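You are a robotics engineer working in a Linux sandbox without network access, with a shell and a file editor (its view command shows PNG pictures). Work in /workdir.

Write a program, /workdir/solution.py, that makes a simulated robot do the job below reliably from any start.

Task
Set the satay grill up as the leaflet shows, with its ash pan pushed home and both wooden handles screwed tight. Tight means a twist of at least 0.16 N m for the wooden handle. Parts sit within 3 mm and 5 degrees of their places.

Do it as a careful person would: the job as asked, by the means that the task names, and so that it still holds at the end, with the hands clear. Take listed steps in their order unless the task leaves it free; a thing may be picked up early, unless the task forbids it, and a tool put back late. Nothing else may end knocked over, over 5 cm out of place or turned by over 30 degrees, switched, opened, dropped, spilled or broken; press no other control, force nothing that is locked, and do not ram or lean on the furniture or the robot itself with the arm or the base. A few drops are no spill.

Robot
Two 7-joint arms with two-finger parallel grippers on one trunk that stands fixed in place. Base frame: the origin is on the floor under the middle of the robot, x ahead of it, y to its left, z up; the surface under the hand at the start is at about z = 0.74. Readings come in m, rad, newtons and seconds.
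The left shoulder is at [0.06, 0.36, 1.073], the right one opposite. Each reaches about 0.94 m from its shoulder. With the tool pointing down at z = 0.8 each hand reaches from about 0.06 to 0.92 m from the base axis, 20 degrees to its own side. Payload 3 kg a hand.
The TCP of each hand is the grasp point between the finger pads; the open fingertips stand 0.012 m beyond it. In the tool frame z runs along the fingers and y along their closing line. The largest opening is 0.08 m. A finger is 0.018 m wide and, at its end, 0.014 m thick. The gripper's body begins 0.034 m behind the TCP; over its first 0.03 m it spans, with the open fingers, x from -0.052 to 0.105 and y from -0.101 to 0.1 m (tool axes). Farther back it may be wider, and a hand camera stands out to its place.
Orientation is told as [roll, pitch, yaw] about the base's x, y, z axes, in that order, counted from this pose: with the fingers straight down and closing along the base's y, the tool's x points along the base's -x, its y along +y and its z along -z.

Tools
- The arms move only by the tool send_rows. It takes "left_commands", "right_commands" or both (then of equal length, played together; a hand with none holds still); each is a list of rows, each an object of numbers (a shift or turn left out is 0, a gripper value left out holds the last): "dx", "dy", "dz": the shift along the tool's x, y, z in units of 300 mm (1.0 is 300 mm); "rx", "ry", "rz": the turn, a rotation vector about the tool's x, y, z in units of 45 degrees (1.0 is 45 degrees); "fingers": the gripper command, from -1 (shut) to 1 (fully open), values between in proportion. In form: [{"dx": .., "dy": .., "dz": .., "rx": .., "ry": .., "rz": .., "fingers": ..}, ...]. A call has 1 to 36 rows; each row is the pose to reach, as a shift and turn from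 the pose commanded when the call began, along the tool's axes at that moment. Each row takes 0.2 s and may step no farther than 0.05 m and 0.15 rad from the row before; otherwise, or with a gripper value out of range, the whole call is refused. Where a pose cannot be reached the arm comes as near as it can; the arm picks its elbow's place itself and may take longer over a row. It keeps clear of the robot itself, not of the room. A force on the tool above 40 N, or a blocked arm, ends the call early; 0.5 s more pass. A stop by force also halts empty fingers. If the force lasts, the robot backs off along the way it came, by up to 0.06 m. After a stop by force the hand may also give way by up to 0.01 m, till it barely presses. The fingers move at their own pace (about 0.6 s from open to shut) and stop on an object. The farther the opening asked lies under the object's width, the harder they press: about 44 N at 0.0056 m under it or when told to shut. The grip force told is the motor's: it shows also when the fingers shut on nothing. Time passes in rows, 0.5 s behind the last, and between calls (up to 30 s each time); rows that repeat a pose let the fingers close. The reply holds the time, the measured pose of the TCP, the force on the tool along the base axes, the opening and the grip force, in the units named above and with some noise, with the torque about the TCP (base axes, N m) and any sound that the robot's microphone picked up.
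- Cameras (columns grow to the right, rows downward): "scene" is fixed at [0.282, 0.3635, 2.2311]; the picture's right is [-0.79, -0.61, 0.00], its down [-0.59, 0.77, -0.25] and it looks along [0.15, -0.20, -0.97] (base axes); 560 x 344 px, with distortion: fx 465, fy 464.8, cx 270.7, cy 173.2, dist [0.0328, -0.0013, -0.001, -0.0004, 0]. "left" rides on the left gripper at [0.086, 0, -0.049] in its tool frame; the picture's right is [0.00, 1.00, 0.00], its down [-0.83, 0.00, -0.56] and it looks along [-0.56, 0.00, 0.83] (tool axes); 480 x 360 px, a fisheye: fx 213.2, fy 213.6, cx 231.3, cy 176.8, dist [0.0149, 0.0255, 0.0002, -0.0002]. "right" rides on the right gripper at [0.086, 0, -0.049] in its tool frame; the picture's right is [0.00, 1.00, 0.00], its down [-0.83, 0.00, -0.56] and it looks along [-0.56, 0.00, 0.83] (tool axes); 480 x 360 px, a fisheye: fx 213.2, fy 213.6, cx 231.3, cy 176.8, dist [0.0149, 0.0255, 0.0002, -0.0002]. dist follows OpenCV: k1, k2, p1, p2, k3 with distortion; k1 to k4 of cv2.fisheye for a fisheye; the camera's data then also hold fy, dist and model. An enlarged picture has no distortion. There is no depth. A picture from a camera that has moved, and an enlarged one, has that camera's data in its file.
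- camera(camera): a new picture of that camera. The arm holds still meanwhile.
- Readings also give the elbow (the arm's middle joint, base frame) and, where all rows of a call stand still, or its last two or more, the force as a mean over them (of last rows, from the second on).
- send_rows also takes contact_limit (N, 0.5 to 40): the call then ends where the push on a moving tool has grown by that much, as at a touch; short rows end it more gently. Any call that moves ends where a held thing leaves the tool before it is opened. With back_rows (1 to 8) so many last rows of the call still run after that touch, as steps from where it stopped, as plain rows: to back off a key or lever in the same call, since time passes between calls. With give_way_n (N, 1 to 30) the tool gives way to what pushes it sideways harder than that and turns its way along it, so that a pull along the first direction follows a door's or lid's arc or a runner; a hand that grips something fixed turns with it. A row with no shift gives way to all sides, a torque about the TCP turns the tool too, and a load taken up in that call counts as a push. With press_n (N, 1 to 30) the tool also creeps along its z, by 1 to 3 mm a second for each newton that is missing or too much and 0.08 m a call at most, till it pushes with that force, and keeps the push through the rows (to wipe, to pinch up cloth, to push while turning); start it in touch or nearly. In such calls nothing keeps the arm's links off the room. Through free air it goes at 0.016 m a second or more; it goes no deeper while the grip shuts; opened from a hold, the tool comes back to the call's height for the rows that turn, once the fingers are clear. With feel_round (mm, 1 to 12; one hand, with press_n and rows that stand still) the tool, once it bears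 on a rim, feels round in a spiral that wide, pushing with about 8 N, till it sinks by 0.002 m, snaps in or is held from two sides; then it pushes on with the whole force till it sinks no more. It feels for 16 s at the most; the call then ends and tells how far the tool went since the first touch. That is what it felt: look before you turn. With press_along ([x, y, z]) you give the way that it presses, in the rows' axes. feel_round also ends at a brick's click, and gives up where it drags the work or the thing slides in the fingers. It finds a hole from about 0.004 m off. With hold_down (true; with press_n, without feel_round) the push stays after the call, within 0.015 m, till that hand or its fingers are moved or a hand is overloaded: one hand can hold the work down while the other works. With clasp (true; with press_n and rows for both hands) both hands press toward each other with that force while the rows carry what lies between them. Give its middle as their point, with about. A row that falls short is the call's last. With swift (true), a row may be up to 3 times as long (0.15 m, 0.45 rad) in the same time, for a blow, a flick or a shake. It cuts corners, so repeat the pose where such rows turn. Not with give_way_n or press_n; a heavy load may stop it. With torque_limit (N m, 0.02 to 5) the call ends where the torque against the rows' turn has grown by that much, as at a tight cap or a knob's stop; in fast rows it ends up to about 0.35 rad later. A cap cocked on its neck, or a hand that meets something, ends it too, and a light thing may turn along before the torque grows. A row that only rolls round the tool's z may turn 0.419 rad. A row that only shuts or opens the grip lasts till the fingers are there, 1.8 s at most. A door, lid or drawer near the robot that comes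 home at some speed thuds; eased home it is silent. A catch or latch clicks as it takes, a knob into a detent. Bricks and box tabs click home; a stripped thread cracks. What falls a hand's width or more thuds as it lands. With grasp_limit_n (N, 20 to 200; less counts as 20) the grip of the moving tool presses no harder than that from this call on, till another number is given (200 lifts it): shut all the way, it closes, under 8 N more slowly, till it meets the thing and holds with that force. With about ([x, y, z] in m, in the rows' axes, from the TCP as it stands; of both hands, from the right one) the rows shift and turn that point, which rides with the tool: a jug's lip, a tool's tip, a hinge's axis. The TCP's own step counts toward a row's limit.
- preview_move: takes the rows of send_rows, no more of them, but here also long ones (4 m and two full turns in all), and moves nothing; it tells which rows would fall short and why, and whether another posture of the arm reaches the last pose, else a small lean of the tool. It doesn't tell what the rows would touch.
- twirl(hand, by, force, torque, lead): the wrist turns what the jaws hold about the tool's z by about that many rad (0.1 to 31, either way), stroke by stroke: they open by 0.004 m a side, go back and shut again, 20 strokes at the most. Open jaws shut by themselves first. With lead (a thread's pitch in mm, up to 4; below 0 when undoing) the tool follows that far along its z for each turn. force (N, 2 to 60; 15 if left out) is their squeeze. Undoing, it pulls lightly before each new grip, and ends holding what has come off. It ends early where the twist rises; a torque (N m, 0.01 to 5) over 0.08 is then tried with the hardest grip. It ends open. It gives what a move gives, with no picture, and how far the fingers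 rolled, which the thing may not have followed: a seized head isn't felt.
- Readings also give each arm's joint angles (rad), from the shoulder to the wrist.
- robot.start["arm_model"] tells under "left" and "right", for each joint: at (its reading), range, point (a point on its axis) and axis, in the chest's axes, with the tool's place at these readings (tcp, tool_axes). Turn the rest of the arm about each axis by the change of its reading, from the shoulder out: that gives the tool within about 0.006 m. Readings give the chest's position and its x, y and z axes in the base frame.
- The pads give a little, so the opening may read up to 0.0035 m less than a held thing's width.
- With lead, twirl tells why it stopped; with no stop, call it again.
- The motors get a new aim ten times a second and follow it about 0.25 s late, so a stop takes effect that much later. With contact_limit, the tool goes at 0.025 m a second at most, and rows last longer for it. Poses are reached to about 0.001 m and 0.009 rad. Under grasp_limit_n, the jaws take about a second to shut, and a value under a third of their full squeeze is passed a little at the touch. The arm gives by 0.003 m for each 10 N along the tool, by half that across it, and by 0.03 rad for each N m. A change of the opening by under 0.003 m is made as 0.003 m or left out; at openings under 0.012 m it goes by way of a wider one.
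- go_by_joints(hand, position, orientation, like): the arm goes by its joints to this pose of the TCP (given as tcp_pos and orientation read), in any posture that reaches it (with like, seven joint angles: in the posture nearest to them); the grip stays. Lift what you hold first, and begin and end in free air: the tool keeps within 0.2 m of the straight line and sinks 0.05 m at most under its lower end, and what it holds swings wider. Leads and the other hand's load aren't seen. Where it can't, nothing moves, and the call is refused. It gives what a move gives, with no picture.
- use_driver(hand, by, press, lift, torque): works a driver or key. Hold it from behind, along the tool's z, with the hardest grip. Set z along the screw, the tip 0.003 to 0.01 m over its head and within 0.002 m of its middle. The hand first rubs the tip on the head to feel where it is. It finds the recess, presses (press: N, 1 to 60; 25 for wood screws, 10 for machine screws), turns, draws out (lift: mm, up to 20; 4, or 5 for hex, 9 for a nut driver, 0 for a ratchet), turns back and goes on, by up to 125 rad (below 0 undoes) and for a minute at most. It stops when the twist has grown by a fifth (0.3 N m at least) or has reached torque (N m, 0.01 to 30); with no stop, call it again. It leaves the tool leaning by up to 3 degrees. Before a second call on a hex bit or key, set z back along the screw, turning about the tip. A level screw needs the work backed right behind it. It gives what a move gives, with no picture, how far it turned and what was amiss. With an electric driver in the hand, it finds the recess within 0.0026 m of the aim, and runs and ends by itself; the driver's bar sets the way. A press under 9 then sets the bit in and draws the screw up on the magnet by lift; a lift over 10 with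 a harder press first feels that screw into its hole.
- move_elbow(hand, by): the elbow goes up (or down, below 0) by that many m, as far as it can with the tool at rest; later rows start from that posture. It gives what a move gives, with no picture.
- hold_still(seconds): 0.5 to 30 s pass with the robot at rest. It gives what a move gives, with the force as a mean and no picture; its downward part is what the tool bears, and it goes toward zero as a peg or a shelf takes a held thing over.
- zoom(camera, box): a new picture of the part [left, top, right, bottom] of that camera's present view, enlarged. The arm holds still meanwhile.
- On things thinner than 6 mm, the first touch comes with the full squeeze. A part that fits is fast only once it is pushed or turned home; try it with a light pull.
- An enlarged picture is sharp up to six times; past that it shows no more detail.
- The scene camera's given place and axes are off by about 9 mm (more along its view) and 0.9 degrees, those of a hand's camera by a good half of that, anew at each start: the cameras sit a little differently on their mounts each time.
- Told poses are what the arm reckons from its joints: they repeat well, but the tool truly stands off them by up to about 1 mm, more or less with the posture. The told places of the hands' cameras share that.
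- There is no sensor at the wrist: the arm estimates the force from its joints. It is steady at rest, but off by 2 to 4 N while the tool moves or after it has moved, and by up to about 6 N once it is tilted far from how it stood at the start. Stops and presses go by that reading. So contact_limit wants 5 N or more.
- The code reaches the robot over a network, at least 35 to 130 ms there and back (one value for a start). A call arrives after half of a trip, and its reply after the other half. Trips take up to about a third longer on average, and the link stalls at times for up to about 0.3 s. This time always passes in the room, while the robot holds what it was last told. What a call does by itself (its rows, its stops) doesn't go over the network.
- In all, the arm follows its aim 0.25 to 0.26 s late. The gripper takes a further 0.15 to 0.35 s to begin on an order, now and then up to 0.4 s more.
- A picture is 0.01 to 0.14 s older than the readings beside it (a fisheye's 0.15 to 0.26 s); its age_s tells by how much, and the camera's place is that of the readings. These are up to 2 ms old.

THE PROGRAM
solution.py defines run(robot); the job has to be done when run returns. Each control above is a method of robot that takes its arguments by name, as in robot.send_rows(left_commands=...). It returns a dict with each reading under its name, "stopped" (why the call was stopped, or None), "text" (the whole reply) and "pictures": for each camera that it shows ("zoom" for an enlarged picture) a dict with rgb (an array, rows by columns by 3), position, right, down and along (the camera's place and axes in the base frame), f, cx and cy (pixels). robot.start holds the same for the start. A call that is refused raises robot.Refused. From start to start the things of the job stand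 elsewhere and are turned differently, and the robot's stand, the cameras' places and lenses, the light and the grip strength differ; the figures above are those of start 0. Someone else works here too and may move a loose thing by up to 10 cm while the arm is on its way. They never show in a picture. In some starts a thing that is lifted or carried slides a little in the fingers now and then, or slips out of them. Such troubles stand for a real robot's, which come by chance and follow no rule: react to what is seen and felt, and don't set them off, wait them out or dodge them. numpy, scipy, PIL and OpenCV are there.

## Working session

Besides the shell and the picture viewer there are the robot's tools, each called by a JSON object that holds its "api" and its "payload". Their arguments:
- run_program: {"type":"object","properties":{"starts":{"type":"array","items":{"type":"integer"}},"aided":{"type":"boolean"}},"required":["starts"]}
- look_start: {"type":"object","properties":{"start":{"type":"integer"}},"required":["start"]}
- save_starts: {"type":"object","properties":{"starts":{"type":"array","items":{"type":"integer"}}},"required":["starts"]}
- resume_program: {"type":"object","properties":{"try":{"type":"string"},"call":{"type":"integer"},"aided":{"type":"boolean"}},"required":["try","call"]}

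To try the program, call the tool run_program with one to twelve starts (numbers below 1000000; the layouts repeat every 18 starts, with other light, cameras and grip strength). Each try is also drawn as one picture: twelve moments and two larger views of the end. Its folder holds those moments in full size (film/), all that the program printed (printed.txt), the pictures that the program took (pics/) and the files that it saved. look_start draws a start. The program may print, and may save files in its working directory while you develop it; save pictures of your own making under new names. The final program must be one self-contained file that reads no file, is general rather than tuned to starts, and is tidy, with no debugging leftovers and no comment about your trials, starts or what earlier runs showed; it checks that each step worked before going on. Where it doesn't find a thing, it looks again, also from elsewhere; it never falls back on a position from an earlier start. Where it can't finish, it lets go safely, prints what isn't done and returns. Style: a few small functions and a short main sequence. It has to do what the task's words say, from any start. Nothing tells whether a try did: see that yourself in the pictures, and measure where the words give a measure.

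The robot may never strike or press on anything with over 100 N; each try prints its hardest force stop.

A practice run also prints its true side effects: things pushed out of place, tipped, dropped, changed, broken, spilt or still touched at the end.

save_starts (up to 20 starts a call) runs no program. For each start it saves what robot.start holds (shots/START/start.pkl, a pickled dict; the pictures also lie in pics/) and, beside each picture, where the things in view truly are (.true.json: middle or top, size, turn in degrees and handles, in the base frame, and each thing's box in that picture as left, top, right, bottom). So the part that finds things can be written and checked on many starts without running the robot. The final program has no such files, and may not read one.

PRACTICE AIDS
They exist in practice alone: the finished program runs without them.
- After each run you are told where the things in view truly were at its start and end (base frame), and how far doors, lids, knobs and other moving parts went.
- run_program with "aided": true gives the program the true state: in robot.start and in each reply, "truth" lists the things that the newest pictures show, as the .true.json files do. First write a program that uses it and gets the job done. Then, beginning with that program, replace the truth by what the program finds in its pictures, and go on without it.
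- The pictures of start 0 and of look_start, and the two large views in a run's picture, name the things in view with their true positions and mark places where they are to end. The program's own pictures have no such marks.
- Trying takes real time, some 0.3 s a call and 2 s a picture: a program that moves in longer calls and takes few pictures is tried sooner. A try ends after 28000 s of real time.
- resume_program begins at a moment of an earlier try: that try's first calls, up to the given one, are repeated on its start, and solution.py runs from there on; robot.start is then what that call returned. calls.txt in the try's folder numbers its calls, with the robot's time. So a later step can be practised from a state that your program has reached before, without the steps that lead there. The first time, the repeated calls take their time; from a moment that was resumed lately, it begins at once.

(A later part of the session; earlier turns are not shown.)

```bash
cd /workdir && cat src/e_*.py src/f_*.py
```

```text
# ---------------------------------------------------------------- arms

SHOULDER = np.array([0.06, 0.36, 1.073])
UPPER_ARM, FOREARM, WRIST_OFFSET, WRIST_TO_TCP = 0.3266, 0.3928, 0.088, 0.207
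HAND_BALLS = np.array([(0, -60, -70), (0, 60, -70), (60, 0, -70), (0, 0, -140), (0, 0, -200), (0, 0, -260)]) * MM
BALL_RADIUS = 0.058


def angle_about(axis, a, b):
    return np.arctan2(dot(np.cross(a, b), axis), dot(a, b))


class Posture:
    """About how an arm stands at each of many tool poses, with its elbow on top: its joints,
    balls that cover it, and its slack (under 0: out of reach; 1: at ease)."""

    def __init__(self, side, tools):
        shoulder, along, up = SHOULDER * (1, side, 1), tools[..., :3, 2], np.array([0, 0, 1])
        wrist = flange = tools[..., :3, 3] - WRIST_TO_TCP * along - shoulder
        for _ in range(5):
            span, ahead = norm(wrist, axis=-1, keepdims=True), unit(wrist * (1, 1, 0))
            rise = np.arcsin(wrist[..., 2:] / span)
            at_shoulder, at_wrist = (np.arccos(np.clip((a * a + span * span - b * b) / (2 * a * span), -1, 1))
                                     for a, b in ((UPPER_ARM, FOREARM), (FOREARM, UPPER_ARM)))
            pitch, across = rise - at_wrist - 0.212, np.cross(up, ahead)
            forearm = np.cos(pitch) * ahead + np.sin(pitch) * up
            hinge = np.cross(forearm, along) + 0.8 * (across - dot(across, along) * along)
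            out = np.cross(along, unit(hinge))
            wrist = flange - WRIST_OFFSET * out
        roll, bend = angle_about(forearm, across, hinge), angle_about(unit(hinge), forearm, along)
        twist = (side * angle_about(-along, out, -tools[..., :3, 0]) + 1.25 * PI) % (2 * PI) - PI
        self.joints = np.concatenate([
            -side * np.arctan2(ahead[..., 1:2], ahead[..., :1]), 1.315 - rise - at_shoulder, 0 * span,
            0.467 + at_shoulder + at_wrist, -side * roll, bend, twist - PI / 4], -1)
        self.slack = np.concatenate([
            (0.706 - span) / 0.03, (2.2 - abs(roll)) / 0.6, (bend + 0.45) / 0.3, (2.75 - abs(twist)) / 0.5,
            (norm(hinge, axis=-1, keepdims=True) - 0.3) / 0.3], -1).min(-1).clip(max=1)
        elbow = UPPER_ARM * (np.cos(rise + at_shoulder) * ahead + np.sin(rise + at_shoulder) * up)
        links = np.stack([shoulder + elbow + t * (wrist - elbow) for t in np.linspace(0, 1, 7)], -2)
        self.span = span[..., 0]
        self.balls = np.concatenate([links, apply(tools, HAND_BALLS)], -2)


def apart(balls, others):
    """How far one arm stays from the other."""
    return norm(balls[..., None, :] - others[..., None, :, :], axis=-1).min((-1, -2)) - 2 * BALL_RADIUS


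def straight(a, b, step=0.035, swing=0.11):
    distance, angle = gap(a, b)
    return between(a, b, int(max(distance / step, angle / swing)) + 1)


def sweep(a, b, long_way=False):
    """Poses on the straight way from a to b that turn about the vertical and lean evenly."""
    ends = []
    for pose in (a, b):
        w, x, y, z = Rotation.from_matrix((pose @ DOWN)[:3, :3]).as_quat(scalar_first=True)
        yaw = 2 * np.arctan2(z, w)
        ends.append(np.r_[pose[:3, 3], yaw, twist_of(turn(z=-yaw) @ pose @ DOWN)[3:5]])
    change = ends[1] - ends[0]
    change[3] = (change[3] + PI) % (2 * PI) - PI
    change[3] -= long_way * np.sign(change[3]) * 2 * PI
    count = int(max(norm(change[:3]) / 0.035, norm(change[3:]) / 0.11)) + 1
    steps = (ends[0] + change * i / count for i in range(1, count + 1))
    return [flat(*step[:4]) @ turn(*step[4:]) @ DOWN for step in steps]


def row(move):
    twist = twist_of(move) / ([0.3] * 3 + [PI / 4] * 3)
    return dict(zip(("dx", "dy", "dz", "rx", "ry", "rz"), map(float, twist)))


class Link:
    """The robot's controls, with its newest readings."""

    def __init__(self, robot):
        self.robot, self.readings = robot, dict(robot.start)

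    def call(self, control, **arguments):
        try:
            reply = getattr(self.robot, control)(**arguments)
        except self.robot.Refused as refusal:
            raise Trouble(f"the robot refused {control}: {refusal}") from None
        self.readings.update(reply)
        return reply

    def drive(self, paths, opening=None, **options):
        """Leads each arm through its poses. Tells why the move was stopped, if it was."""
        fingers = {} if opening is None else {"fingers": opening / 0.04 - 1}
        paths = {arm: [*path, path[-1]] for arm, path in paths.items()}
        for first in range(0, max(map(len, paths.values())), 36):
            commands = {f"{arm.name}_commands": [row(inv(arm.pose) @ pose) | fingers for pose in path[first:first + 36]]
                        for arm, path in paths.items()}
            stopped = self.call("send_rows", **commands, **options)["stopped"]
            if stopped:
                return stopped
        return None


class Arm:
    """One arm with its gripper and its camera."""

    def __init__(self, link, name, side):
        self.link, self.name, self.side = link, name, side
        self.parked = flat(0.4, 0.05 + side * 0.5, 1.08, -side * 0.95) @ DOWN @ turn(y=-0.35)
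        self.parked_balls = self.posture(self.parked).balls
        self.mount_error = np.eye(4)
        self.table_tint = None
        self.picture = None
        self.load = None        # the thing between the fingers
        self.held = None        # ... its pose in the tool's frame
        self.taken_at = None    # ... and where it was picked up

    def reading(self, key):
        return self.link.readings[f"{self.name}_{key}"]

    @property
    def pose(self):
        pose = shift(*self.reading("tcp_pos"))
        pose[:3, :3] = Rotation.from_euler("xyz", self.reading("orientation")).as_matrix()
        return pose @ DOWN

    @property
    def hand(self):
        return hand_shape(2 * round(self.reading("opening") / (2 * MM)))

    @property
    def cloud(self):
        """Points on the hand and on its load, in the tool's frame."""
        load = [apply(self.held, self.load.kind.shape.cloud)] if self.load else []
        return np.vstack([self.hand.cloud, *load])

    @property
    def balls(self):
        return self.posture(self.pose).balls

    def posture(self, tools):
        return Posture(self.side, np.asarray(tools))

    def look(self):
        self.picture = self.link.call("camera", camera=self.name)["pictures"][self.name]
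        return View(self.picture, self)

    def zoom(self, points):
        """An enlarged picture of the points."""
        pixels = project(self.picture, apply(inv(self.pose @ CAMERA), points))
        middle, half = (pixels.min(0) + pixels.max(0)) / 2, np.clip(np.ptp(pixels, axis=0).max() / 2, 40, 170)
        middle = middle.clip(half, np.array(self.picture["rgb"].shape[1::-1]) - half)
        frame = [round(edge) for edge in (*middle - half, *middle + half)]
        return View(self.link.call("zoom", camera=self.name, box=frame)["pictures"]["zoom"], self)

    def follow(self, path, opening=None, **options):
        stopped = self.link.drive({self: path}, opening, **options)
        distance, angle = gap(self.pose, path[-1])
        if stopped or distance > 0.012 or angle > 0.06:
            raise Trouble(f"the {self.name} hand did not get where it was sent ({stopped})")

    def settle(self, target):
        """Goes straight to a near pose and takes out what is left of the error."""
        for _ in range(3):
            self.follow(straight(self.pose, target, 0.015))
            distance, angle = gap(self.pose, target)
            if distance < 0.6 * MM and angle < 0.35 * DEG:
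                return

    def feel(self, target, limit=10):
        """Goes slowly toward a pose till it is there or touches; tells how far it fell short."""
        self.link.drive({self: straight(self.pose, target, 0.004)}, contact_limit=limit)
        return gap(self.pose, target)[0]

    def untwist(self):
        """Brings the elbow back on top, if it has wandered."""
        joints = self.posture(self.pose).joints
        if abs(joints - self.reading("joint angles")).max() > 0.9:
            self.link.call("go_by_joints", hand=self.name, position=self.reading("tcp_pos"),
                           orientation=self.reading("orientation"), like=joints.tolist())

    def grip(self, opening):
        self.link.call("send_rows", **{f"{self.name}_commands": [{"fingers": opening / 0.04 - 1}]})
        return self.reading("opening")


# ---------------------------------------------------------------- planning

MARGINS = (2, 5, 9, 14)
CROWDING = np.array([np.inf, 3, 1, 0.3, 0])
HOVER = shift(z=0.06)
RELAY_COST = 5


class Relief:
    """The heights of things on a millimetre grid, grown by several margins."""

    def __init__(self, things, heaps):
        heights = np.zeros(3 * np.array(heaps.shape), np.uint16)
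        solids = [apply(thing.pose, solid) for thing in things for solid in thing.kind.shape.solids]
        for solid in sorted(solids, key=lambda solid: solid[:, 2].max()):
            corners = ((solid[:, :2] - CORNER) / MM).round().astype(np.int32)[:, ::-1]
            cv2.fillConvexPoly(heights, cv2.convexHull(corners), round((solid[:, 2].max() - TABLE) / MM))
        heights = np.maximum(heights, heaps.astype(np.uint16).repeat(3, 0).repeat(3, 1))
        self.floors = []
        for margin, more in zip(MARGINS, np.diff(MARGINS, prepend=0)):
            heights = cv2.dilate(heights, disc(more))
            self.floors.append(np.where(heights > 0, heights + margin, 3))

    def crowding(self, cloud, poses, over=0.0):
        """How much speaks against each pose of the points; without end where they would touch."""
        poses = (shift(*-CORNER, over - TABLE) @ np.reshape(poses, (-1, 4, 4)) / MM).astype(np.float32)
        result = np.zeros(len(poses))
        for i, pose in enumerate(poses):
            x, y, z = pose[:3, :3] @ cloud.T.astype(np.float32) + pose[:3, 3:]
            cells = np.ravel_multi_index((x.astype(int), y.astype(int)), self.floors[0].shape, mode="clip")
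            result[i] = CROWDING[sum((z >= floor.take(cells)).all() for floor in self.floors)]
        return result


def raised(pose, height):
    return shift(z=max(0, height - pose[2, 3])) @ pose


def find_way(arm, start, target, relief, cloud, other, lowest=0.06):
    """The lowest way for the hand and its load that keeps clear of all and of the other arm."""
    if relief.crowding(cloud, target) == np.inf:
        return None
    for height, long_way in product(TABLE + np.arange(lowest, 0.32, 0.025), (False, True)):
        a, b = raised(start, height), raised(target, height)
        across = [a, *sweep(a, b, long_way)]
        if relief.crowding(cloud, [a, b]).max() > 0.3:
            continue
        path = [*straight(start, a), *across, b, *straight(b, target)]
        posture = arm.posture(path)
        smooth = abs(np.diff(posture.joints, axis=0)).max() < 0.6
        if (smooth and posture.slack[1:].min() > min(0, posture.slack[0]) and apart(posture.balls, other).min() > 0.025
                and relief.crowding(cloud, across).max() <= 0.3):
            return path
    return None


@dataclass
class Move:
    """One hand takes a thing from one pose to another, which may be its seat."""
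    thing: Thing
    arm: Arm
    grasp: Grasp
    start: np.ndarray
    end: np.ndarray
    seat: np.ndarray = None


class World:
    """What is known of the table, and what the arms can do there."""

    def __init__(self, link):
        self.link, self.arms = link, [Arm(link, "left", 1), Arm(link, "right", -1)]
        self.things, self.heaps, self.top = [], np.zeros(CELLS.shape[:2]), None
        self.variations = cycle([(0, 0.03, 0), (-0.03, 0.07, 0), (-0.02, -0.01, 0.02)])

    def all(self, kind):
        return [thing for thing in self.things if thing.kind is kind]

    @property
    def grill(self):
        return self.all(GRILL)[0]

    def loose(self, kind):
        return [thing for thing in self.all(kind) if thing.seat is None]

    def free_seats(self, kind):
        taken = [thing.seat for thing in self.all(kind)]
        return [seat for seat in kind.seats if not any(seat is other for other in taken)]

    def whole_grill(self):
        return [thing for thing in self.things if thing.kind is GRILL or thing.seat is not None]

    def put_grill(self, pose):
        change = pose @ inv(self.grill.pose)
        for thing in self.whole_grill():
            thing.pose = change @ thing.pose

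    def others(self, *things):
        return [thing for thing in self.things if thing not in things]

    def blocks(self, thing):
        """What may hide a thing from a camera."""
        loads = {arm.load: arm.pose @ arm.held for arm in self.arms if arm.load}
        bodies = [(other.kind.shape, loads.get(other, other.pose)) for other in self.others(thing)]
        return bodies + [(arm.hand, arm.pose) for arm in self.arms]

    def relief(self, *without):
        return Relief(self.others(*without), self.heaps)

    def other_arm(self, arm):
        return self.arms[arm is self.arms[0]]

    def strain(self, arm, tools):
        """How much speaks against each pose for the arm; without end where it is out of reach."""
        posture = arm.posture(tools)
        fine = (posture.slack > 0.1) & (apart(posture.balls, self.other_arm(arm).parked_balls) > 0.03)
        return np.where(fine, 3 * (1 - posture.slack) ** 2 + posture.span ** 2, np.inf)

    def holds(self, kind, poses, relief, approach=HOVER, taking=False):
        """What speaks against holding a thing, by arm, pose, spin and grasp."""
        total = np.full((2, len(poses), len(kind.spins), len(kind.grasps)), np.inf)
        for grasp, costs in zip(kind.grasps, np.moveaxis(total, -1, 0)):
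            hand, tools = hand_shape(grasp.opening), np.array(poses)[:, None] @ kind.spins @ (grasp.taking if taking else grasp.pose)
            worth = apply(tools, np.vstack(hand.solids))[..., 2].min(-1) > TABLE + 3 * MM
            for arm, cost in zip(self.arms, costs):
                cost[worth] = np.maximum(self.strain(arm, tools[worth]), self.strain(arm, approach @ tools[worth]))
            worth = np.isfinite(costs).any(0)
            costs[:, worth] += grasp.cost + relief.crowding(hand.cloud, tools[worth])
        return total

    def seat_holds(self, kind, seat, relief):
        entry = self.grill.pose @ place(*kind.entry) @ inv(self.grill.pose)
        costs = self.holds(kind, [self.grill.pose @ seat], relief, entry)
        if kind is HANDLE:
            costs[..., 1:] = np.inf
        return costs

    def supports(self, cloud, poses):
        cells = ((apply(np.asarray(poses), cloud[::10])[..., :2] - CORNER) / CELL).astype(int)
        inner = cv2.erode(self.top, disc(5))
        return inner.take(np.ravel_multi_index(cells.T, inner.shape, mode="clip")).all(0)

    def spots(self, kind, relief):
        """Free places where a thing can be put down for a while."""
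        turned = [turn(z=yaw * DEG) @ rest for rest in kind.rests for yaw in range(0, kind.period_on(rest), 30)]
        poses = np.array([shift(x, y, TABLE) @ pose for x in np.arange(0.4, 0.85, 0.05)
                          for y in np.arange(-0.5, 0.6, 0.05) for pose in turned]).reshape(-1, 4, 4)
        poses = poses[self.supports(kind.shape.cloud, poses)]
        return list(poses[relief.crowding(kind.shape.cloud, poses, 4 * MM) == 0])

    def workable(self, thing, relief, starts, ends, poses, seats):
        """The best pair of holds between which there is a way, as a move with its cost."""
        kind = thing.kind
        total = starts[:, :, :, None, :] + ends[:, :, None, :, :]
        order = np.argsort(total, axis=None)[:40]
        for a, p, first, last, g in zip(*np.unravel_index(order[np.isfinite(total.flat[order])], total.shape)):
            arm, grasp = self.arms[a], kind.grasps[g]
            move = Move(thing, arm, grasp, thing.pose @ kind.spins[first], poses[p] @ kind.spins[last], seats[p])
            cloud = np.vstack([hand_shape(round(grasp.width)).cloud, apply(inv(grasp.pose), kind.shape.cloud)])
            if find_way(arm, HOVER @ move.start @ grasp.taking, self.entry(move) @ grasp.pose, relief, cloud,
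                        self.other_arm(arm).parked_balls):
                return total[a, p, first, last, g], move
        return np.inf, None

    def entry(self, move):
        """The pose from which the thing goes straight to the move's end."""
        if move.seat is None:
            return shift(z=0.03) @ move.end
        return self.grill.pose @ place(*move.thing.kind.entry) @ inv(self.grill.pose) @ move.end

    def next_move(self, thing):
        """The move that takes a thing to a seat, or else to a spot on its way there."""
        kind, relief, seats = thing.kind, self.relief(thing), self.free_seats(thing.kind)
        starts = self.holds(kind, [thing.pose], relief, taking=True)
        ends = np.concatenate([self.seat_holds(kind, seat, relief) for seat in seats], 1)
        direct = self.workable(thing, relief, starts, ends, [self.grill.pose @ seat for seat in seats], seats)
        if direct[0] < 2 * RELAY_COST or not np.isfinite(starts).any():
            return direct
        spots = self.spots(kind, relief) + [self.grill.pose @ RING] * (kind is HANDLE and bool(self.free_seats(POT)))
        if not spots:
            return direct
        stops, onward = self.holds(kind, spots, relief), ends.min((1, 2), keepdims=True)
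        for _ in range(2):
            rest = (stops + onward).min((0, 2, 3), keepdims=True) + RELAY_COST
            onward = np.minimum(onward, (stops + rest).min((1, 2), keepdims=True))
        detour = norm(np.array(spots)[:, :2, 3] - self.grill.pose[:2, 3], axis=1)[:, None, None]
        relayed = self.workable(thing, relief, starts, stops + rest + detour, spots, [None] * len(spots))
        return min(direct, relayed, key=lambda found: found[0])

    def move_away(self, things, coming):
        """A move that takes the first thing that can be moved out of the way of what is coming."""
        points = np.vstack([apply(other.pose, other.kind.shape.cloud[::10]) for other in coming])
        for thing in things:
            kind, now, later = thing.kind, self.relief(thing), Relief(self.others(thing) + coming, self.heaps)
            spots = self.spots(kind, now)
            if spots:
                room = cdist(np.array(spots)[:, :3, 3], points).min(1) - kind.shape.radius
                ends = self.holds(kind, spots, later) + 30 * (0.1 - room).clip(0)[:, None, None]
                starts = self.holds(kind, [thing.pose], now, taking=True)
                if move := self.workable(thing, now, starts, ends, spots, [None] * len(spots))[1]:
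                    return move
        return None

    def plan_move(self, kind):
        """The best move toward a seat for a thing of that kind, or else one that makes room for it."""
        move = min(map(self.next_move, self.loose(kind)), key=lambda found: found[0])[1]
        if move:
            return move
        stuck = self.loose(kind)[0]
        coming = [stuck] + [Thing(kind, self.grill.pose @ place(*kind.entry) @ seat) for seat in self.free_seats(kind)]
        room = apply(np.array([thing.pose for thing in coming]), kind.shape.cloud).reshape(-1, 3)
        gaps = {other: cdist(apply(other.pose, other.kind.shape.cloud[::5]), room).min()
                for later in LEAFLET_ORDER for other in self.loose(later) if other is not stuck}
        return self.move_away(sorted((other for other in gaps if gaps[other] < 0.1), key=gaps.get), coming)


# ---------------------------------------------------------------- planning to carry the grill

# Grips come in sets for opposite walls; either hand may take either set of a pair.
WALL_GRIPS = np.array([
    [Grasp(side * x, side * y, 100 + abs(tilt) / 10, 3, yaw, tilt).pose for yaw in yaws for tilt in (0, -30, 30)]
    for x, y, yaws in [(138.5, 0, (90, -90))] + [(x, y, (0, 180)) for x in (70, 90) for y in (-50.5, 50.5)]
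    for side in (1, -1)])
TILT_COSTS = np.array([0, 1, 1, 0, 1, 1])
CARRY_COST, UNWORKABLE = 6, 40


@dataclass
class Carry:
    """Both hands take the grill by opposite walls and carry it through these poses."""
    grips: list
    path: np.ndarray


def two_hand_costs(world, poses, relief):
    """What speaks against holding the grill: by pose, and by pair of walls, left grip and right grip."""
    hand, own = hand_shape(14).cloud, Relief(world.whole_grill(), 0 * world.heaps)
    fixed = own.crowding(hand, world.grill.pose @ WALL_GRIPS.reshape(-1, 4, 4)).reshape(-1, 6) + TILT_COSTS
    opposite = np.arange(len(WALL_GRIPS)) ^ 1
    postures, costs = [], []
    for arm, walls in zip(world.arms, (slice(None), opposite)):
        tools = poses[:, None, None] @ WALL_GRIPS[walls]
        postures.append(arm.posture(tools))
        cost = np.where(postures[-1].slack > 0.15, 3 * (1 - postures[-1].slack) ** 2 + fixed[walls], np.inf)
        cost[np.isfinite(cost)] += relief.crowding(hand[::2], tools[np.isfinite(cost)])
        costs.append(cost)
    (left, right), total = postures, costs[0][..., None] + costs[1][..., None, :]
    pose, wall, a, b = fine = np.nonzero(np.isfinite(total))
    room = apart(left.balls[pose, wall, a], right.balls[pose, wall, b])
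    total[fine] += np.where(room > 0.03, 60 * (0.06 - room).clip(0), np.inf)
    return total.reshape(len(poses), -1)


def plan_carry(world, start, end, relief):
    """The easiest carry between two poses, if there is one."""
    steps = np.array([start, *straight(start, end, 0.012, 0.05)])
    cloud = np.vstack([apply(inv(world.grill.pose) @ thing.pose, thing.kind.shape.cloud) for thing in world.whole_grill()])
    for lift in (0.015, 0.035, 0.06):
        path = shift(z=lift) @ steps
        if relief.crowding(cloud, path).max() <= 1:
            costs = two_hand_costs(world, np.array([start, *path[::3], end]), relief).max(0)
            wall, a, b = np.unravel_index(costs.argmin(), (len(WALL_GRIPS), 6, 6))
            return Carry([WALL_GRIPS[wall, a], WALL_GRIPS[wall ^ 1, b]], path) if costs.min() < np.inf else None
    return None


def free_grill_poses(world, yaws, step, relief):
    poses = np.array([flat(x, y, TABLE, yaw * DEG) for x in np.arange(0.5, 0.8, step)
                      for y in np.arange(-0.1, 0.26, step) for yaw in yaws])
    cloud = GRILL.shape.cloud
    poses = poses[world.supports(cloud[cloud[:, 2] < 0.03], poses)]
    return poses[relief.crowding(cloud, poses, 4 * MM) <= 1]


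def seat_costs(world, poses, kind, seat, relief):
    """For each pose of the grill: what speaks against fitting a thing there, with a plain grasp."""
    tools = np.array([seat @ spin @ grasp.pose for spin in kind.spins for grasp in kind.grasps if not grasp.cost])
    slack = np.max([arm.posture(poses[:, None] @ tools).slack for arm in world.arms], (0, 2))
    crowding = relief.crowding(kind.shape.cloud[::3], poses @ place(*kind.entry) @ seat)
    return (np.where(slack > 0.2, 3 * (1 - slack) ** 2, np.inf) + crowding).clip(max=UNWORKABLE)


def pick_costs(world, poses, thing, relief, grill):
    """For each pose of the grill: what speaks against picking a loose thing up."""
    kind, into = thing.kind, world.grill.pose @ inv(poses)
    costs, best = world.holds(kind, [thing.pose], relief, taking=True).min((0, 1)), np.full(len(poses), 1.0 * UNWORKABLE)
    for spin, grasp in zip(*np.unravel_index(np.argsort(costs, axis=None), costs.shape)):
        tool, hand = thing.pose @ kind.spins[spin] @ kind.grasps[grasp].taking, hand_shape(kind.grasps[grasp].opening)
        low, worse = hand.cloud[apply(tool, hand.cloud)[:, 2] < TABLE + 0.15][::2], best > costs[spin, grasp]
        best[worse] = np.minimum(best[worse], costs[spin, grasp] + grill.crowding(low, into[worse] @ tool))
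    return best + UNWORKABLE * (grill.crowding(kind.shape.cloud[::3], into @ thing.pose, 4 * MM) > 1)


def awkwardness(world, poses):
    """For each pose of the grill: what speaks against the free seats, and against each loose thing."""
    seats, picks, grill = np.zeros(len(poses)), {}, Relief(world.whole_grill(), 0 * world.heaps)
    for rank, kind in enumerate(LEAFLET_ORDER):
        later = Relief([thing for other in LEAFLET_ORDER[rank + 1:] for thing in world.loose(other)], world.heaps)
        seats += sum(seat_costs(world, poses, kind, seat, later) for seat in world.free_seats(kind))
        picks.update({thing: pick_costs(world, poses, thing, later, grill) for thing in world.loose(kind)})
    return seats, picks


def plan_grill(world):
    """The carries that bring the grill to where it is easiest to work on, and the things that it would hem in there."""
    here, relief = world.grill.pose, world.relief(*world.whole_grill())
    ends = np.array([here, *free_grill_poses(world, (-100, -90, -80), 0.015, relief)])
    poses = np.array([*ends, *free_grill_poses(world, (-15, 0, 15, 90, 165, 180, 195), 0.03, relief)])
    seats, picks = awkwardness(world, ends)
    finish = seats + sum(picks.values()) + 5 * UNWORKABLE * (ends[:, 1, 0] > -0.8)
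    if finish[0] < finish.min() + CARRY_COST:
        return [], []
    holds = two_hand_costs(world, poses, relief)
    legs = np.array([(hold + holds).min(1) for hold in holds]) / 2 + CARRY_COST
    legs += 10 * norm(poses[:, None, :2, 3] - poses[:, :2, 3], axis=2)
    legs[poses[:, :2, 0] @ poses[:, :2, 0].T < -0.3] = np.inf
    for _ in range(30):
        costs, before = dijkstra(np.where(np.isfinite(legs), legs, 0), indices=0, return_predecessors=True)
        stop = last = np.argmin(costs[:len(ends)] + finish)
        carries = []
        while stop and (carry := plan_carry(world, poses[before[stop]], poses[stop], relief)):
            carries.insert(0, carry)
            stop = before[stop]
        if not stop:
            return carries, [thing for thing, cost in picks.items() if cost[last] >= UNWORKABLE > cost[0]]
        legs[before[stop], stop] = np.inf
    return [], []
```

```bash
cd /workdir && cat src/g_*.py src/h_*.py dev/log.py
```

```text
# ---------------------------------------------------------------- looking and travelling

LOOKOUTS = [(0.52, 0.12, 1.05, 0), (0.62, -0.08, 1.03, 55), (0.73, 0.06, 1.03, -180), (0.73, 0.42, 1.05, -90),
            (0.5, 0.52, 1.08, 0)]
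SEARCH_ORDER = [GRATE, PAN, LOG, POT, LID, HANDLE, BAR]
WORK_SPACE = box((-215, 215), (-115, 60), (20, 150)) * MM
SEEN, GLIMPSED = 0.45, 0.25


def travel(world, arm, target):
    """Takes the hand and its load to a pose, if need be by way of its parking place."""
    relief, other = world.relief(arm.load), world.other_arm(arm).balls
    lowest = 0.06 if arm.load else 0.15
    for stops in ([target], [arm.parked, target]):
        ways = [find_way(arm, a, b, relief, arm.cloud, other, lowest) for a, b in zip([arm.pose, *stops], stops)]
        if all(ways):
            return arm.follow(sum(ways, []))
    raise Trouble(f"the {arm.name} hand has no clear way")


def park(world, *arms):
    for arm in arms:
        if gap(arm.pose, arm.parked)[0] > 0.01:
            travel(world, arm, arm.parked)
        arm.untwist()
        if arm.reading("opening") < 0.075:
            arm.grip(0.08)


def look_round(world):
    """Pictures of the whole table, each time from somewhat other places."""
    views, aside = [], shift(*next(world.variations))
    park(world, *world.arms)
    for arm in world.arms:
        for x, y, z, yaw in LOOKOUTS:
            travel(world, arm, aside @ flat(x, arm.side * y, z, arm.side * yaw * DEG) @ DOWN)
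            views.append(arm.look())
        park(world, arm)
        views.append(arm.look())
    return views


def find_grill(world, views):
    """Finds the grill; the first time, it also serves to calibrate the cameras."""
    guesses = [guess for guess, _ in Overview(views).guesses(GRILL, 3)]
    if world.things:
        pose, share = max((fit_resting(GRILL, guess, views, []) for guess in [on_table(world.grill.pose), *guesses]),
                          key=lambda fit: fit[1])
    else:
        fits = [calibrate(views, guess) for guess in guesses]
        fits.append(calibrate(views, max(fits, key=lambda fit: fit[1])[0]))
        pose, share, errors = max(fits, key=lambda fit: fit[1])
        for arm in world.arms:
            arm.mount_error = errors[arm]
    if share < SEEN:
        raise Trouble("the grill was not found")
    return pose


def survey(world):
    """Finds everything anew."""
    views = look_round(world)
    pose = find_grill(world, views)
    if world.things:
        world.put_grill(pose)
    things, overview = world.whole_grill() or [Thing(GRILL, pose)], Overview(views)
    for thing in things:
        overview.strike(thing)
    for kind in [kind for kind in SEARCH_ORDER for _ in kind.seats] + [BLOCK]:
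        if sum(thing.kind is kind for thing in things) < max(1, len(kind.seats)) and (thing := overview.find(kind, things)):
            things.append(thing)
            overview.strike(thing)
    if things[-1].kind is BLOCK and not any(thing.kind is SHIELD for thing in things):
        block = things[-1].pose
        pose, share = fit_pose(SHIELD.shape, block @ place(0, 0, 8), views, block, (15, 1, 0, 0, 0, 0.5), [t.body for t in things])
        if share > SEEN:
            things.append(Thing(SHIELD, pose))
            overview.strike(things[-1])
    world.things, world.heaps, world.top = things, overview.heaps(), overview.top


def refit(world, thing, views):
    """Corrects the pose of a loose thing that should still be about where it was."""
    pose, share = fit_resting(thing.kind, thing.pose, views, world.others(thing), 2)
    if share < SEEN:
        raise Trouble(f"the {thing.kind.name} is no longer where it was")
    if thing is world.grill:
        world.put_grill(pose)
    else:
        thing.pose = pose


def fit_grill(world, view, slack):
    level = on_table(world.grill.pose)
    spread = (slack, slack, 1.2, 0.2, 0.2, slack / 4)
    return fit_pose(GRILL.shape, level, [view], level @ place(0, 0, 70), spread, world.blocks(world.grill))


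def look_at_grill(world, arm):
    """Refits the grill. Gives the arm's own view of it and one from the other arm that agrees with that."""
    own, side = arm.look(), world.other_arm(arm).zoom(apply(world.grill.pose, WORK_SPACE))
    from_side, share = fit_grill(world, side, 3)
    if share < SEEN:
        raise Trouble("the grill is no longer where it was")
    world.put_grill(from_side)
    pose, share = fit_grill(world, own, 1.5)
    if share > GLIMPSED:
        world.put_grill(pose)
        side.correction = pose @ inv(from_side)
    return [own, side]


def refit_load(world, arm, views):
    """Sees how the load lies between the fingers."""
    thing = arm.load
    as_before, slid = (fit_pose(thing.kind.shape, arm.pose @ arm.held, views, arm.pose, spread, world.blocks(thing))
                       for spread in ((1.2, 0.5, 1, 0.3, 1, 0.3), (6, 0.6, 4, 0.5, 5, 0.3)))
    pose, share = slid if slid[1] > as_before[1] + 0.05 else as_before
    if share < GLIMPSED:
        raise Trouble(f"the {thing.kind.name} does not lie well in the fingers")
    thing.pose, arm.held = pose, inv(arm.pose) @ pose


def near(kind, pose, other, millimetres, degrees):
    distance, angle = gap(pose @ shift(*kind.shape.middle), other @ shift(*kind.shape.middle))
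    return distance < millimetres * MM and angle < degrees * DEG


def fit_freely(world, thing, views, slack):
    """Fits a thing that may be off by about that many millimetres, in any direction."""
    kind, axes = thing.kind, thing.pose @ shift(*thing.kind.shape.middle)
    degrees = min(2 * slack, slack * MM / kind.shape.radius / DEG)
    spread = (slack, slack, slack, degrees, degrees, degrees * (kind.spin > 30))
    return fit_pose(kind.shape, thing.pose, views, axes, spread, world.blocks(thing))


def check_seated(world, thing, views):
    """Looks whether a fitted thing is in its place. If it shows elsewhere, it is loose again."""
    pose, share = fit_freely(world, thing, views, 1.5)
    if share > SEEN and near(thing.kind, pose, thing.pose, 2.7, 4.5):
        return
    other, more = fit_freely(world, thing, views, 6)
    pose, share = (other, more) if more > share + 0.05 else (pose, share)
    if share < GLIMPSED:
        world.things.remove(thing)
        raise Trouble(f"the {thing.kind.name} is not in its place")
    if not near(thing.kind, pose, thing.pose, 2.7, 4.5):
        thing.pose, thing.seat = pose, None


# ---------------------------------------------------------------- picking up and putting down

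def pick(world, move):
    thing, arm, grasp = move.thing, move.arm, move.grasp
    thing.pose = move.start
    park(world, world.other_arm(arm))
    arm.grip(grasp.opening * MM)
    travel(world, arm, HOVER @ thing.pose @ grasp.taking)
    refit(world, thing, [arm.look()])
    arm.settle(shift(z=0.03) @ thing.pose @ grasp.taking)
    refit(world, thing, [arm.look()])
    if arm.feel(thing.pose @ grasp.taking) > 2 * MM:
        raise Trouble(f"the hand met something on its way to the {thing.kind.name}")
    if not max(-6, 1 - grasp.width) < arm.grip(0) / MM - grasp.width < 3:
        raise Trouble(f"the fingers missed the {thing.kind.name}")
    arm.load, arm.held, arm.taken_at = thing, inv(grasp.pose), thing.pose
    arm.follow(straight(arm.pose, shift(z=0.03) @ arm.pose, 0.007))
    refit_load(world, arm, [arm.look()])


def release(arm, opening):
    arm.load.pose, arm.load = arm.pose @ arm.held, None
    arm.grip(opening * MM)


def withdraw(arm):
    arm.follow(straight(arm.pose, HOVER @ arm.pose, 0.012))


def put_aside(world, move):
    arm, thing = move.arm, move.thing
    travel(world, arm, shift(z=0.03) @ move.end @ inv(arm.held))
    refit_load(world, arm, [arm.look()])
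    arm.settle(shift(z=0.015) @ move.end @ inv(arm.held))
    if arm.feel(shift(z=-1 * MM) @ move.end @ inv(arm.held)) > 5 * MM:
        raise Trouble(f"the {thing.kind.name} could not be put down")
    release(arm, move.grasp.opening)
    thing.pose = move.end
    withdraw(arm)


def line_up(world, arm, within):
    """Brings the load to a pose in the grill's frame, by sight."""
    for _ in range(4):
        refit_load(world, arm, look_at_grill(world, arm))
        close = near(arm.load.kind, arm.load.pose, world.grill.pose @ within, 2.5, 1.5)
        arm.settle(world.grill.pose @ within @ inv(arm.held))
        if close:
            return
    raise Trouble(f"the {arm.load.kind.name} could not be lined up")


def push_home(world, arm, within):
    """Pushes the load lightly into its place and looks whether it is there."""
    kind, outward = arm.load.kind, unit(np.array(arm.load.kind.entry))
    arm.feel(world.grill.pose @ place(*-2.5 * outward) @ within @ inv(arm.held))
    refit_load(world, arm, look_at_grill(world, arm))
    short = (apply(inv(world.grill.pose), arm.load.middle) - apply(within, kind.shape.middle))[0] @ outward
    return short < 2 * MM and near(kind, arm.load.pose, world.grill.pose @ within, 4, 4)


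def feel_onto_stud(world, arm, within):
    seat = world.grill.pose @ within
    if arm.feel(shift(z=4 * MM) @ seat @ inv(arm.held)) > 3 * MM:
        arm.link.call("send_rows", **{f"{arm.name}_commands": [{}] * 4}, press_n=10, feel_round=4)
    return (arm.pose @ arm.held)[2, 3] - seat[2, 3] < 7 * MM


def insert(world, arm, within):
    """Takes the load into its place. Where that fails, it backs out and aims a little differently."""
    kind = arm.load.kind
    for along, across in ((0, 0), (0, 0.7), (1.5, 0), (-1.5, 0), (0, -1), (0, 0)):
        aim = place(*np.array([along, 0, 0]) + across * np.cross(unit(np.array(kind.entry)), (1, 0, 0))) @ within
        line_up(world, arm, place(*kind.entry) @ aim)
        outside = arm.pose
        with suppress(Trouble):
            if (feel_onto_stud if kind is HANDLE else push_home)(world, arm, aim):
                return
        arm.follow(straight(arm.pose, outside, 0.004))
    raise Trouble(f"the {kind.name} did not go into its place")


def screw_tight(arm, handle):
    arm.settle(flat(*handle.pose[:3, 3], yaw_of(handle.pose)) @ HANDLE.grasps[0].pose)
    for _ in range(3):
        if "rose to the torque" in arm.link.call("twirl", hand=arm.name, by=25, lead=1.25, torque=0.3)["text"]:
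            return
    raise Trouble("the handle did not get tight")


def fit_in(world, move):
    arm, thing = move.arm, move.thing
    within = inv(world.grill.pose) @ move.end
    travel(world, arm, world.entry(move) @ inv(arm.held))
    insert(world, arm, within)
    release(arm, move.grasp.opening)
    if thing.kind is HANDLE:
        screw_tight(arm, thing)
    thing.pose, thing.seat = world.grill.pose @ within, move.seat
    withdraw(arm)
    check_seated(world, thing, look_at_grill(world, arm))


def move_both(world, changes, **options):
    return world.link.drive({arm: [change @ arm.pose for change in changes] for arm in world.arms}, **options)


def carry_grill(world, carry):
    """Both hands take the grill by its walls and set it down elsewhere."""
    grill, hands = world.grill, list(zip(world.arms, carry.grips))
    world.put_grill(on_table(grill.pose))
    park(world, *world.arms)
    for arm, grip in hands:
        arm.grip(14 * MM)
        travel(world, arm, HOVER @ grill.pose @ grip)
    refit(world, grill, [arm.look() for arm in world.arms])
    for arm, grip in hands:
        arm.settle(shift(z=0.035) @ grill.pose @ grip)
        if arm.feel(grill.pose @ grip) > 2 * MM:
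            raise Trouble("the hand met something on its way to the grill's wall")
    if not all([0.5 * MM < arm.grip(0) < 6 * MM for arm in world.arms]):
        raise Trouble("the fingers missed the grill's wall")
    end = on_table(carry.path[-1])
    poses = [*straight(grill.pose, carry.path[0], 0.004), *carry.path, *straight(carry.path[-1], end, 0.004)]
    if stopped := move_both(world, [pose @ inv(grill.pose) for pose in poses]):
        height = max((arm.pose @ inv(grip))[2, 3] for arm, grip in hands) - TABLE
        move_both(world, straight(shift(), shift(z=-height), 0.004), contact_limit=25)
        raise Trouble(f"the grill could not be carried ({stopped})")
    world.put_grill(end)
    for arm in world.arms:
        arm.grip(14 * MM)
    move_both(world, straight(shift(), HOVER, 0.012))
    refit(world, grill, [arm.look() for arm in world.arms])


def let_go(world):
    """Sets down what a hand still holds, if it can where it came from, and takes the hands up."""
    for arm in world.arms:
        if arm.load and arm.reading("opening") > 1 * MM:
            with suppress(Trouble):
                travel(world, arm, shift(z=0.03) @ arm.taken_at @ inv(arm.held))
                refit_load(world, arm, [arm.look()])
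                arm.settle(shift(z=0.022) @ arm.taken_at @ inv(arm.held))
            arm.feel(shift(z=TABLE - 2 * MM - apply(arm.pose, arm.cloud)[:, 2].min()) @ arm.pose)
        arm.load = None
        arm.grip(min(0.08, max(arm.reading("opening") + 8 * MM, 14 * MM)))
    for arm in world.arms:
        with suppress(Trouble):
            arm.follow(straight(arm.pose, raised(arm.pose, TABLE + 0.19), 0.012))


def perform(world, move):
    pick(world, move)
    (put_aside if move.seat is None else fit_in)(world, move)


def bring_grill_near(world):
    """Carries the grill to where the hands can work on it, after clearing away what it would hem in."""
    for _ in range(5):
        carries, hemmed_in = plan_grill(world)
        way = [Thing(GRILL, pose) for carry in carries for pose in carry.path[::-3]]
        move = hemmed_in and world.move_away(hemmed_in, way)
        if not move:
            break
        perform(world, move)
    for carry in carries:
        carry_grill(world, carry)


def install(world, kind):
    """Brings all things of a kind to their seats."""
    for _ in range(10):
        if not world.free_seats(kind):
            return
        if not world.loose(kind):
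            raise Trouble(f"a {kind.name} was not found")
        move = world.plan_move(kind)
        if move is None:
            break
        perform(world, move)
    raise Trouble(f"no way was found to fit the {kind.name}")


def inspect(world):
    """With the hands clear, looks from both sides whether all that shows is still in its place."""
    park(world, *world.arms)
    views = [arm.zoom(apply(world.grill.pose, WORK_SPACE)) for arm in world.arms]
    for view in views:
        pose, share = fit_grill(world, view, 3)
        if share < SEEN:
            raise Trouble("the grill is no longer where it was")
        view.correction = world.grill.pose @ inv(pose)
    for thing in world.whole_grill()[1:]:
        pose, share = fit_freely(world, thing, views, 2)
        if share > SEEN and not near(thing.kind, pose, thing.pose, 3.5, 5):
            thing.pose, thing.seat = pose, None
            raise Trouble(f"the {thing.kind.name} has left its place")


def set_up(world):
    survey(world)
    for kind in LEAFLET_ORDER:
        if kind in (HANDLE, BAR):
            bring_grill_near(world)
        install(world, kind)
    inspect(world)


def run(robot):
    world = World(Link(robot))
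    for _ in range(7):
        try:
            return set_up(world)
        except Trouble as trouble:
            print(trouble)
            let_go(world)
    print("not done:", ", ".join(kind.name for kind in LEAFLET_ORDER if world.free_seats(kind)) or "the last check")


# ======== development logging (not part of the final program)
import pickle, time, traceback, os
_log = open('log.txt', 'w'); _state = dict(calls=0, truth=[], t=0, world=None)
def log(*a):
    print('[%d %.0fs]' % (_state['calls'], _state['t']), *a, file=_log, flush=True)
def _r(v, n=1): return np.round(np.asarray(v, float), n).tolist()
def true_pose(t):
    n=t['name'].split()[-1]; P=flat(*t['centre'][:2],t['foot_top_z'][0],t['yaw']*DEG)
    if n=='grill': return n,GRILL,P@shift(y=0.0295)
    if n=='pan': return n,PAN,P@shift(y=-0.033)
    if n=='handle': return n,HANDLE,(flat(*t['centre'],t['yaw']*DEG)@turn(y=-PI/2) if t['tilt']>45 else flat(*t['centre'],0))@shift(z=-0.0265)
    if n=='block': return n,BLOCK,P@turn(z=PI/2)
    return n,dict(grate=GRATE,log=LOG,bar=BAR,shield=SHIELD,pot=POT,lid=LID).get(n),P
def _versus(shape, pose):
    c = apply(pose, shape.middle)[0]; best = None
    for t in _state['truth']:
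        n, K, P = true_pose(t)
        if K is not None and K.shape is shape:
            tc = apply(P, shape.middle)[0] if K is GRILL else np.array(t['centre'])
            if best is None or norm(c - tc) < norm(best[0]): best = (c - tc, t)
    return '' if best is None else 'err %s tilt %s/%.1f yaw %s/%.1f' % (_r(best[0] / MM), best[1]['tilt'], np.arccos(np.clip(pose[2, 2], -1, 1)) / DEG, best[1]['yaw'], yaw_of(pose) / DEG)
_call = Link.call
def call(self, control, **kw):
    _state['calls'] += 1
    r = _call(self, control, **kw)
    _state['t'] = r.get('t', _state['t'])
    if r.get('truth') and control in ('camera', 'zoom'): _state['truth'] = r['truth']
    extra = [l for l in r['text'].split('\n') if l and not l.startswith(('left_', 'right_', 't:', 'chest', 'truth', 'stopped')) and 'joints allow' not in l and control not in ('camera', 'zoom')]
    opts = {k: v for k, v in kw.items() if 'commands' not in k}
    if control == 'go_by_joints': opts = dict(before=_state.get(kw['hand']), after=r[kw['hand'] + '_joint angles']); extra.append('UNTWIST')
    for h in ('left', 'right'): _state[h] = r.get(h + '_joint angles', _state.get(h))
    if 'short by' in r['text']: extra.append(str([_state['left'], _state['right']]))
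    if r.get('stopped') or extra:
        hands = [h for h in ('left', 'right') if h + '_commands' in kw or kw.get('hand') == h]
        log('  ', control, opts, (r.get('stopped') or '')[:90], ' / '.join(extra)[:400], [(_r(r[h + '_contact_force']), r[h + '_opening']) for h in hands])
    return r
Link.call = call
_fit_pose = fit_pose
_names = {id(k.shape): k.name for k in LEAFLET_ORDER + [GRILL, BLOCK]}
def fit_pose(shape, pose, views, axes, spread, blocks=(), **kw):
    p, q = _fit_pose(shape, pose, views, axes, spread, blocks, **kw)
    if len(views) < 4:
        import sys
        f = sys._getframe(1); who = f.f_code.co_name if f.f_code.co_name != 'fit_resting' else f.f_back.f_code.co_name
        if who == 'fit_freely': who = f.f_back.f_code.co_name + ('' if spread[0] < 3 else '_wide')
        if who == '<genexpr>': who = 'refit_load' if spread[0] < 2 else 'wide'
        if who == 'fit_grill': who = 'own' if 'dist' in views[0].picture else 'side'
        log('   fit', who, _names[id(shape)], 'q %.2f' % q, 'chg', _r(twist_of(inv(axes) @ p @ inv(pose) @ axes) / MM_AND_DEG), _versus(shape, p))
        _state.setdefault('fits', []).append((_state['calls'], _names[id(shape)], pose, p, axes, spread, [v.pose for v in views], [v.tool for v in views], [(_names.get(id(b), None) or round(2000 * abs(b.solids[0][:, 1]).min()), P) for b, P in blocks]))
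    return p, q
def dump(world):
    pickle.dump(dict(things=[(t.kind.name, t.pose, None if t.seat is None else [i for i, s in enumerate(t.kind.seats) if s is t.seat][0]) for t in world.things],
                     heaps=world.heaps.astype(np.uint16), top=world.top, arms=[(a.mount_error, a.table_tint) for a in world.arms]), open('state%03d.pkl' % _state['calls'], 'wb'))
def restore(world, path):
    d = pickle.load(open(path, 'rb')); K = {k.name: k for k in LEAFLET_ORDER + [GRILL, BLOCK]}
    world.things = [Thing(K[n], p, None if s is None else K[n].seats[s]) for n, p, s in d['things']]; world.heaps = d['heaps'].astype(float); world.top = d['top']
    for a, (m, t) in zip(world.arms, d['arms']): a.mount_error, a.table_tint = m, t; a.picture = dict(__import__('json').load(open(os.path.dirname(path) + '/pics/000_%s.json' % a.name)), rgb=np.zeros((360, 480, 3)))
def _wrap(name):
    f = globals().get(name)
    if f is None: return
    def g(*a, **k):
        w = a[0] if isinstance(a[0], World) else None; t0 = time.process_time()
        if name == 'survey' and RESUME and not _state.get('resumed'):
            _state['resumed'] = True; restore(w, '/workdir/runs/%s/state%03d.pkl' % RESUME); _state['calls'] = RESUME[1]; return
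        if name == 'pick':
            dump(w); m = a[1]; k_ = m.thing.kind
            log('PICK', k_.name, m.arm.name, 'grasp', [i for i, x in enumerate(k_.grasps) if x is m.grasp], 'from', _r(m.start[:3, 3], 3), 'to', _r(m.end[:3, 3], 3), 'seat' if m.seat is not None else 'spot', 'dq', [_r(x.reading('joint angles') - x.posture(x.pose).joints)[:3:2] for x in w.arms])
        else: log(name.upper(), *[x.kind.name if isinstance(x, Thing) else x.name for x in a if isinstance(x, (Thing, Kind, Arm))])
        try: r = f(*a, **k)
        except Trouble as e:
            log('TROUBLE in', name, e); raise
        if name == 'survey':
            log('  found', [(t.kind.name.split()[-1], 'S' * (t.seat is not None)) for t in w.things], [_r(twist_of(x.mount_error) / MM_AND_DEG) for x in w.arms], 'cpu %.0f' % (time.process_time() - t0)); dump(w)
        return r
    globals()[name] = g
for _n in ('survey', 'pick', 'put_aside', 'fit_in', 'carry_grill', 'let_go', 'screw_tight', 'push_home', 'feel_onto_stud', 'inspect'): _wrap(_n)
_run = run
def run(robot):
    import socket; log('START', time.strftime('%H:%M:%S'), socket.gethostname(), os.cpu_count(), os.getcwd())
    try: _run(robot)
    except Exception:
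        log(traceback.format_exc()); print(traceback.format_exc()[-150:])
    pickle.dump(_state.get('fits'), open('fits.pkl', 'wb')); log('END', time.strftime('%H:%M:%S'), 'cpu %.0f' % time.process_time())
```

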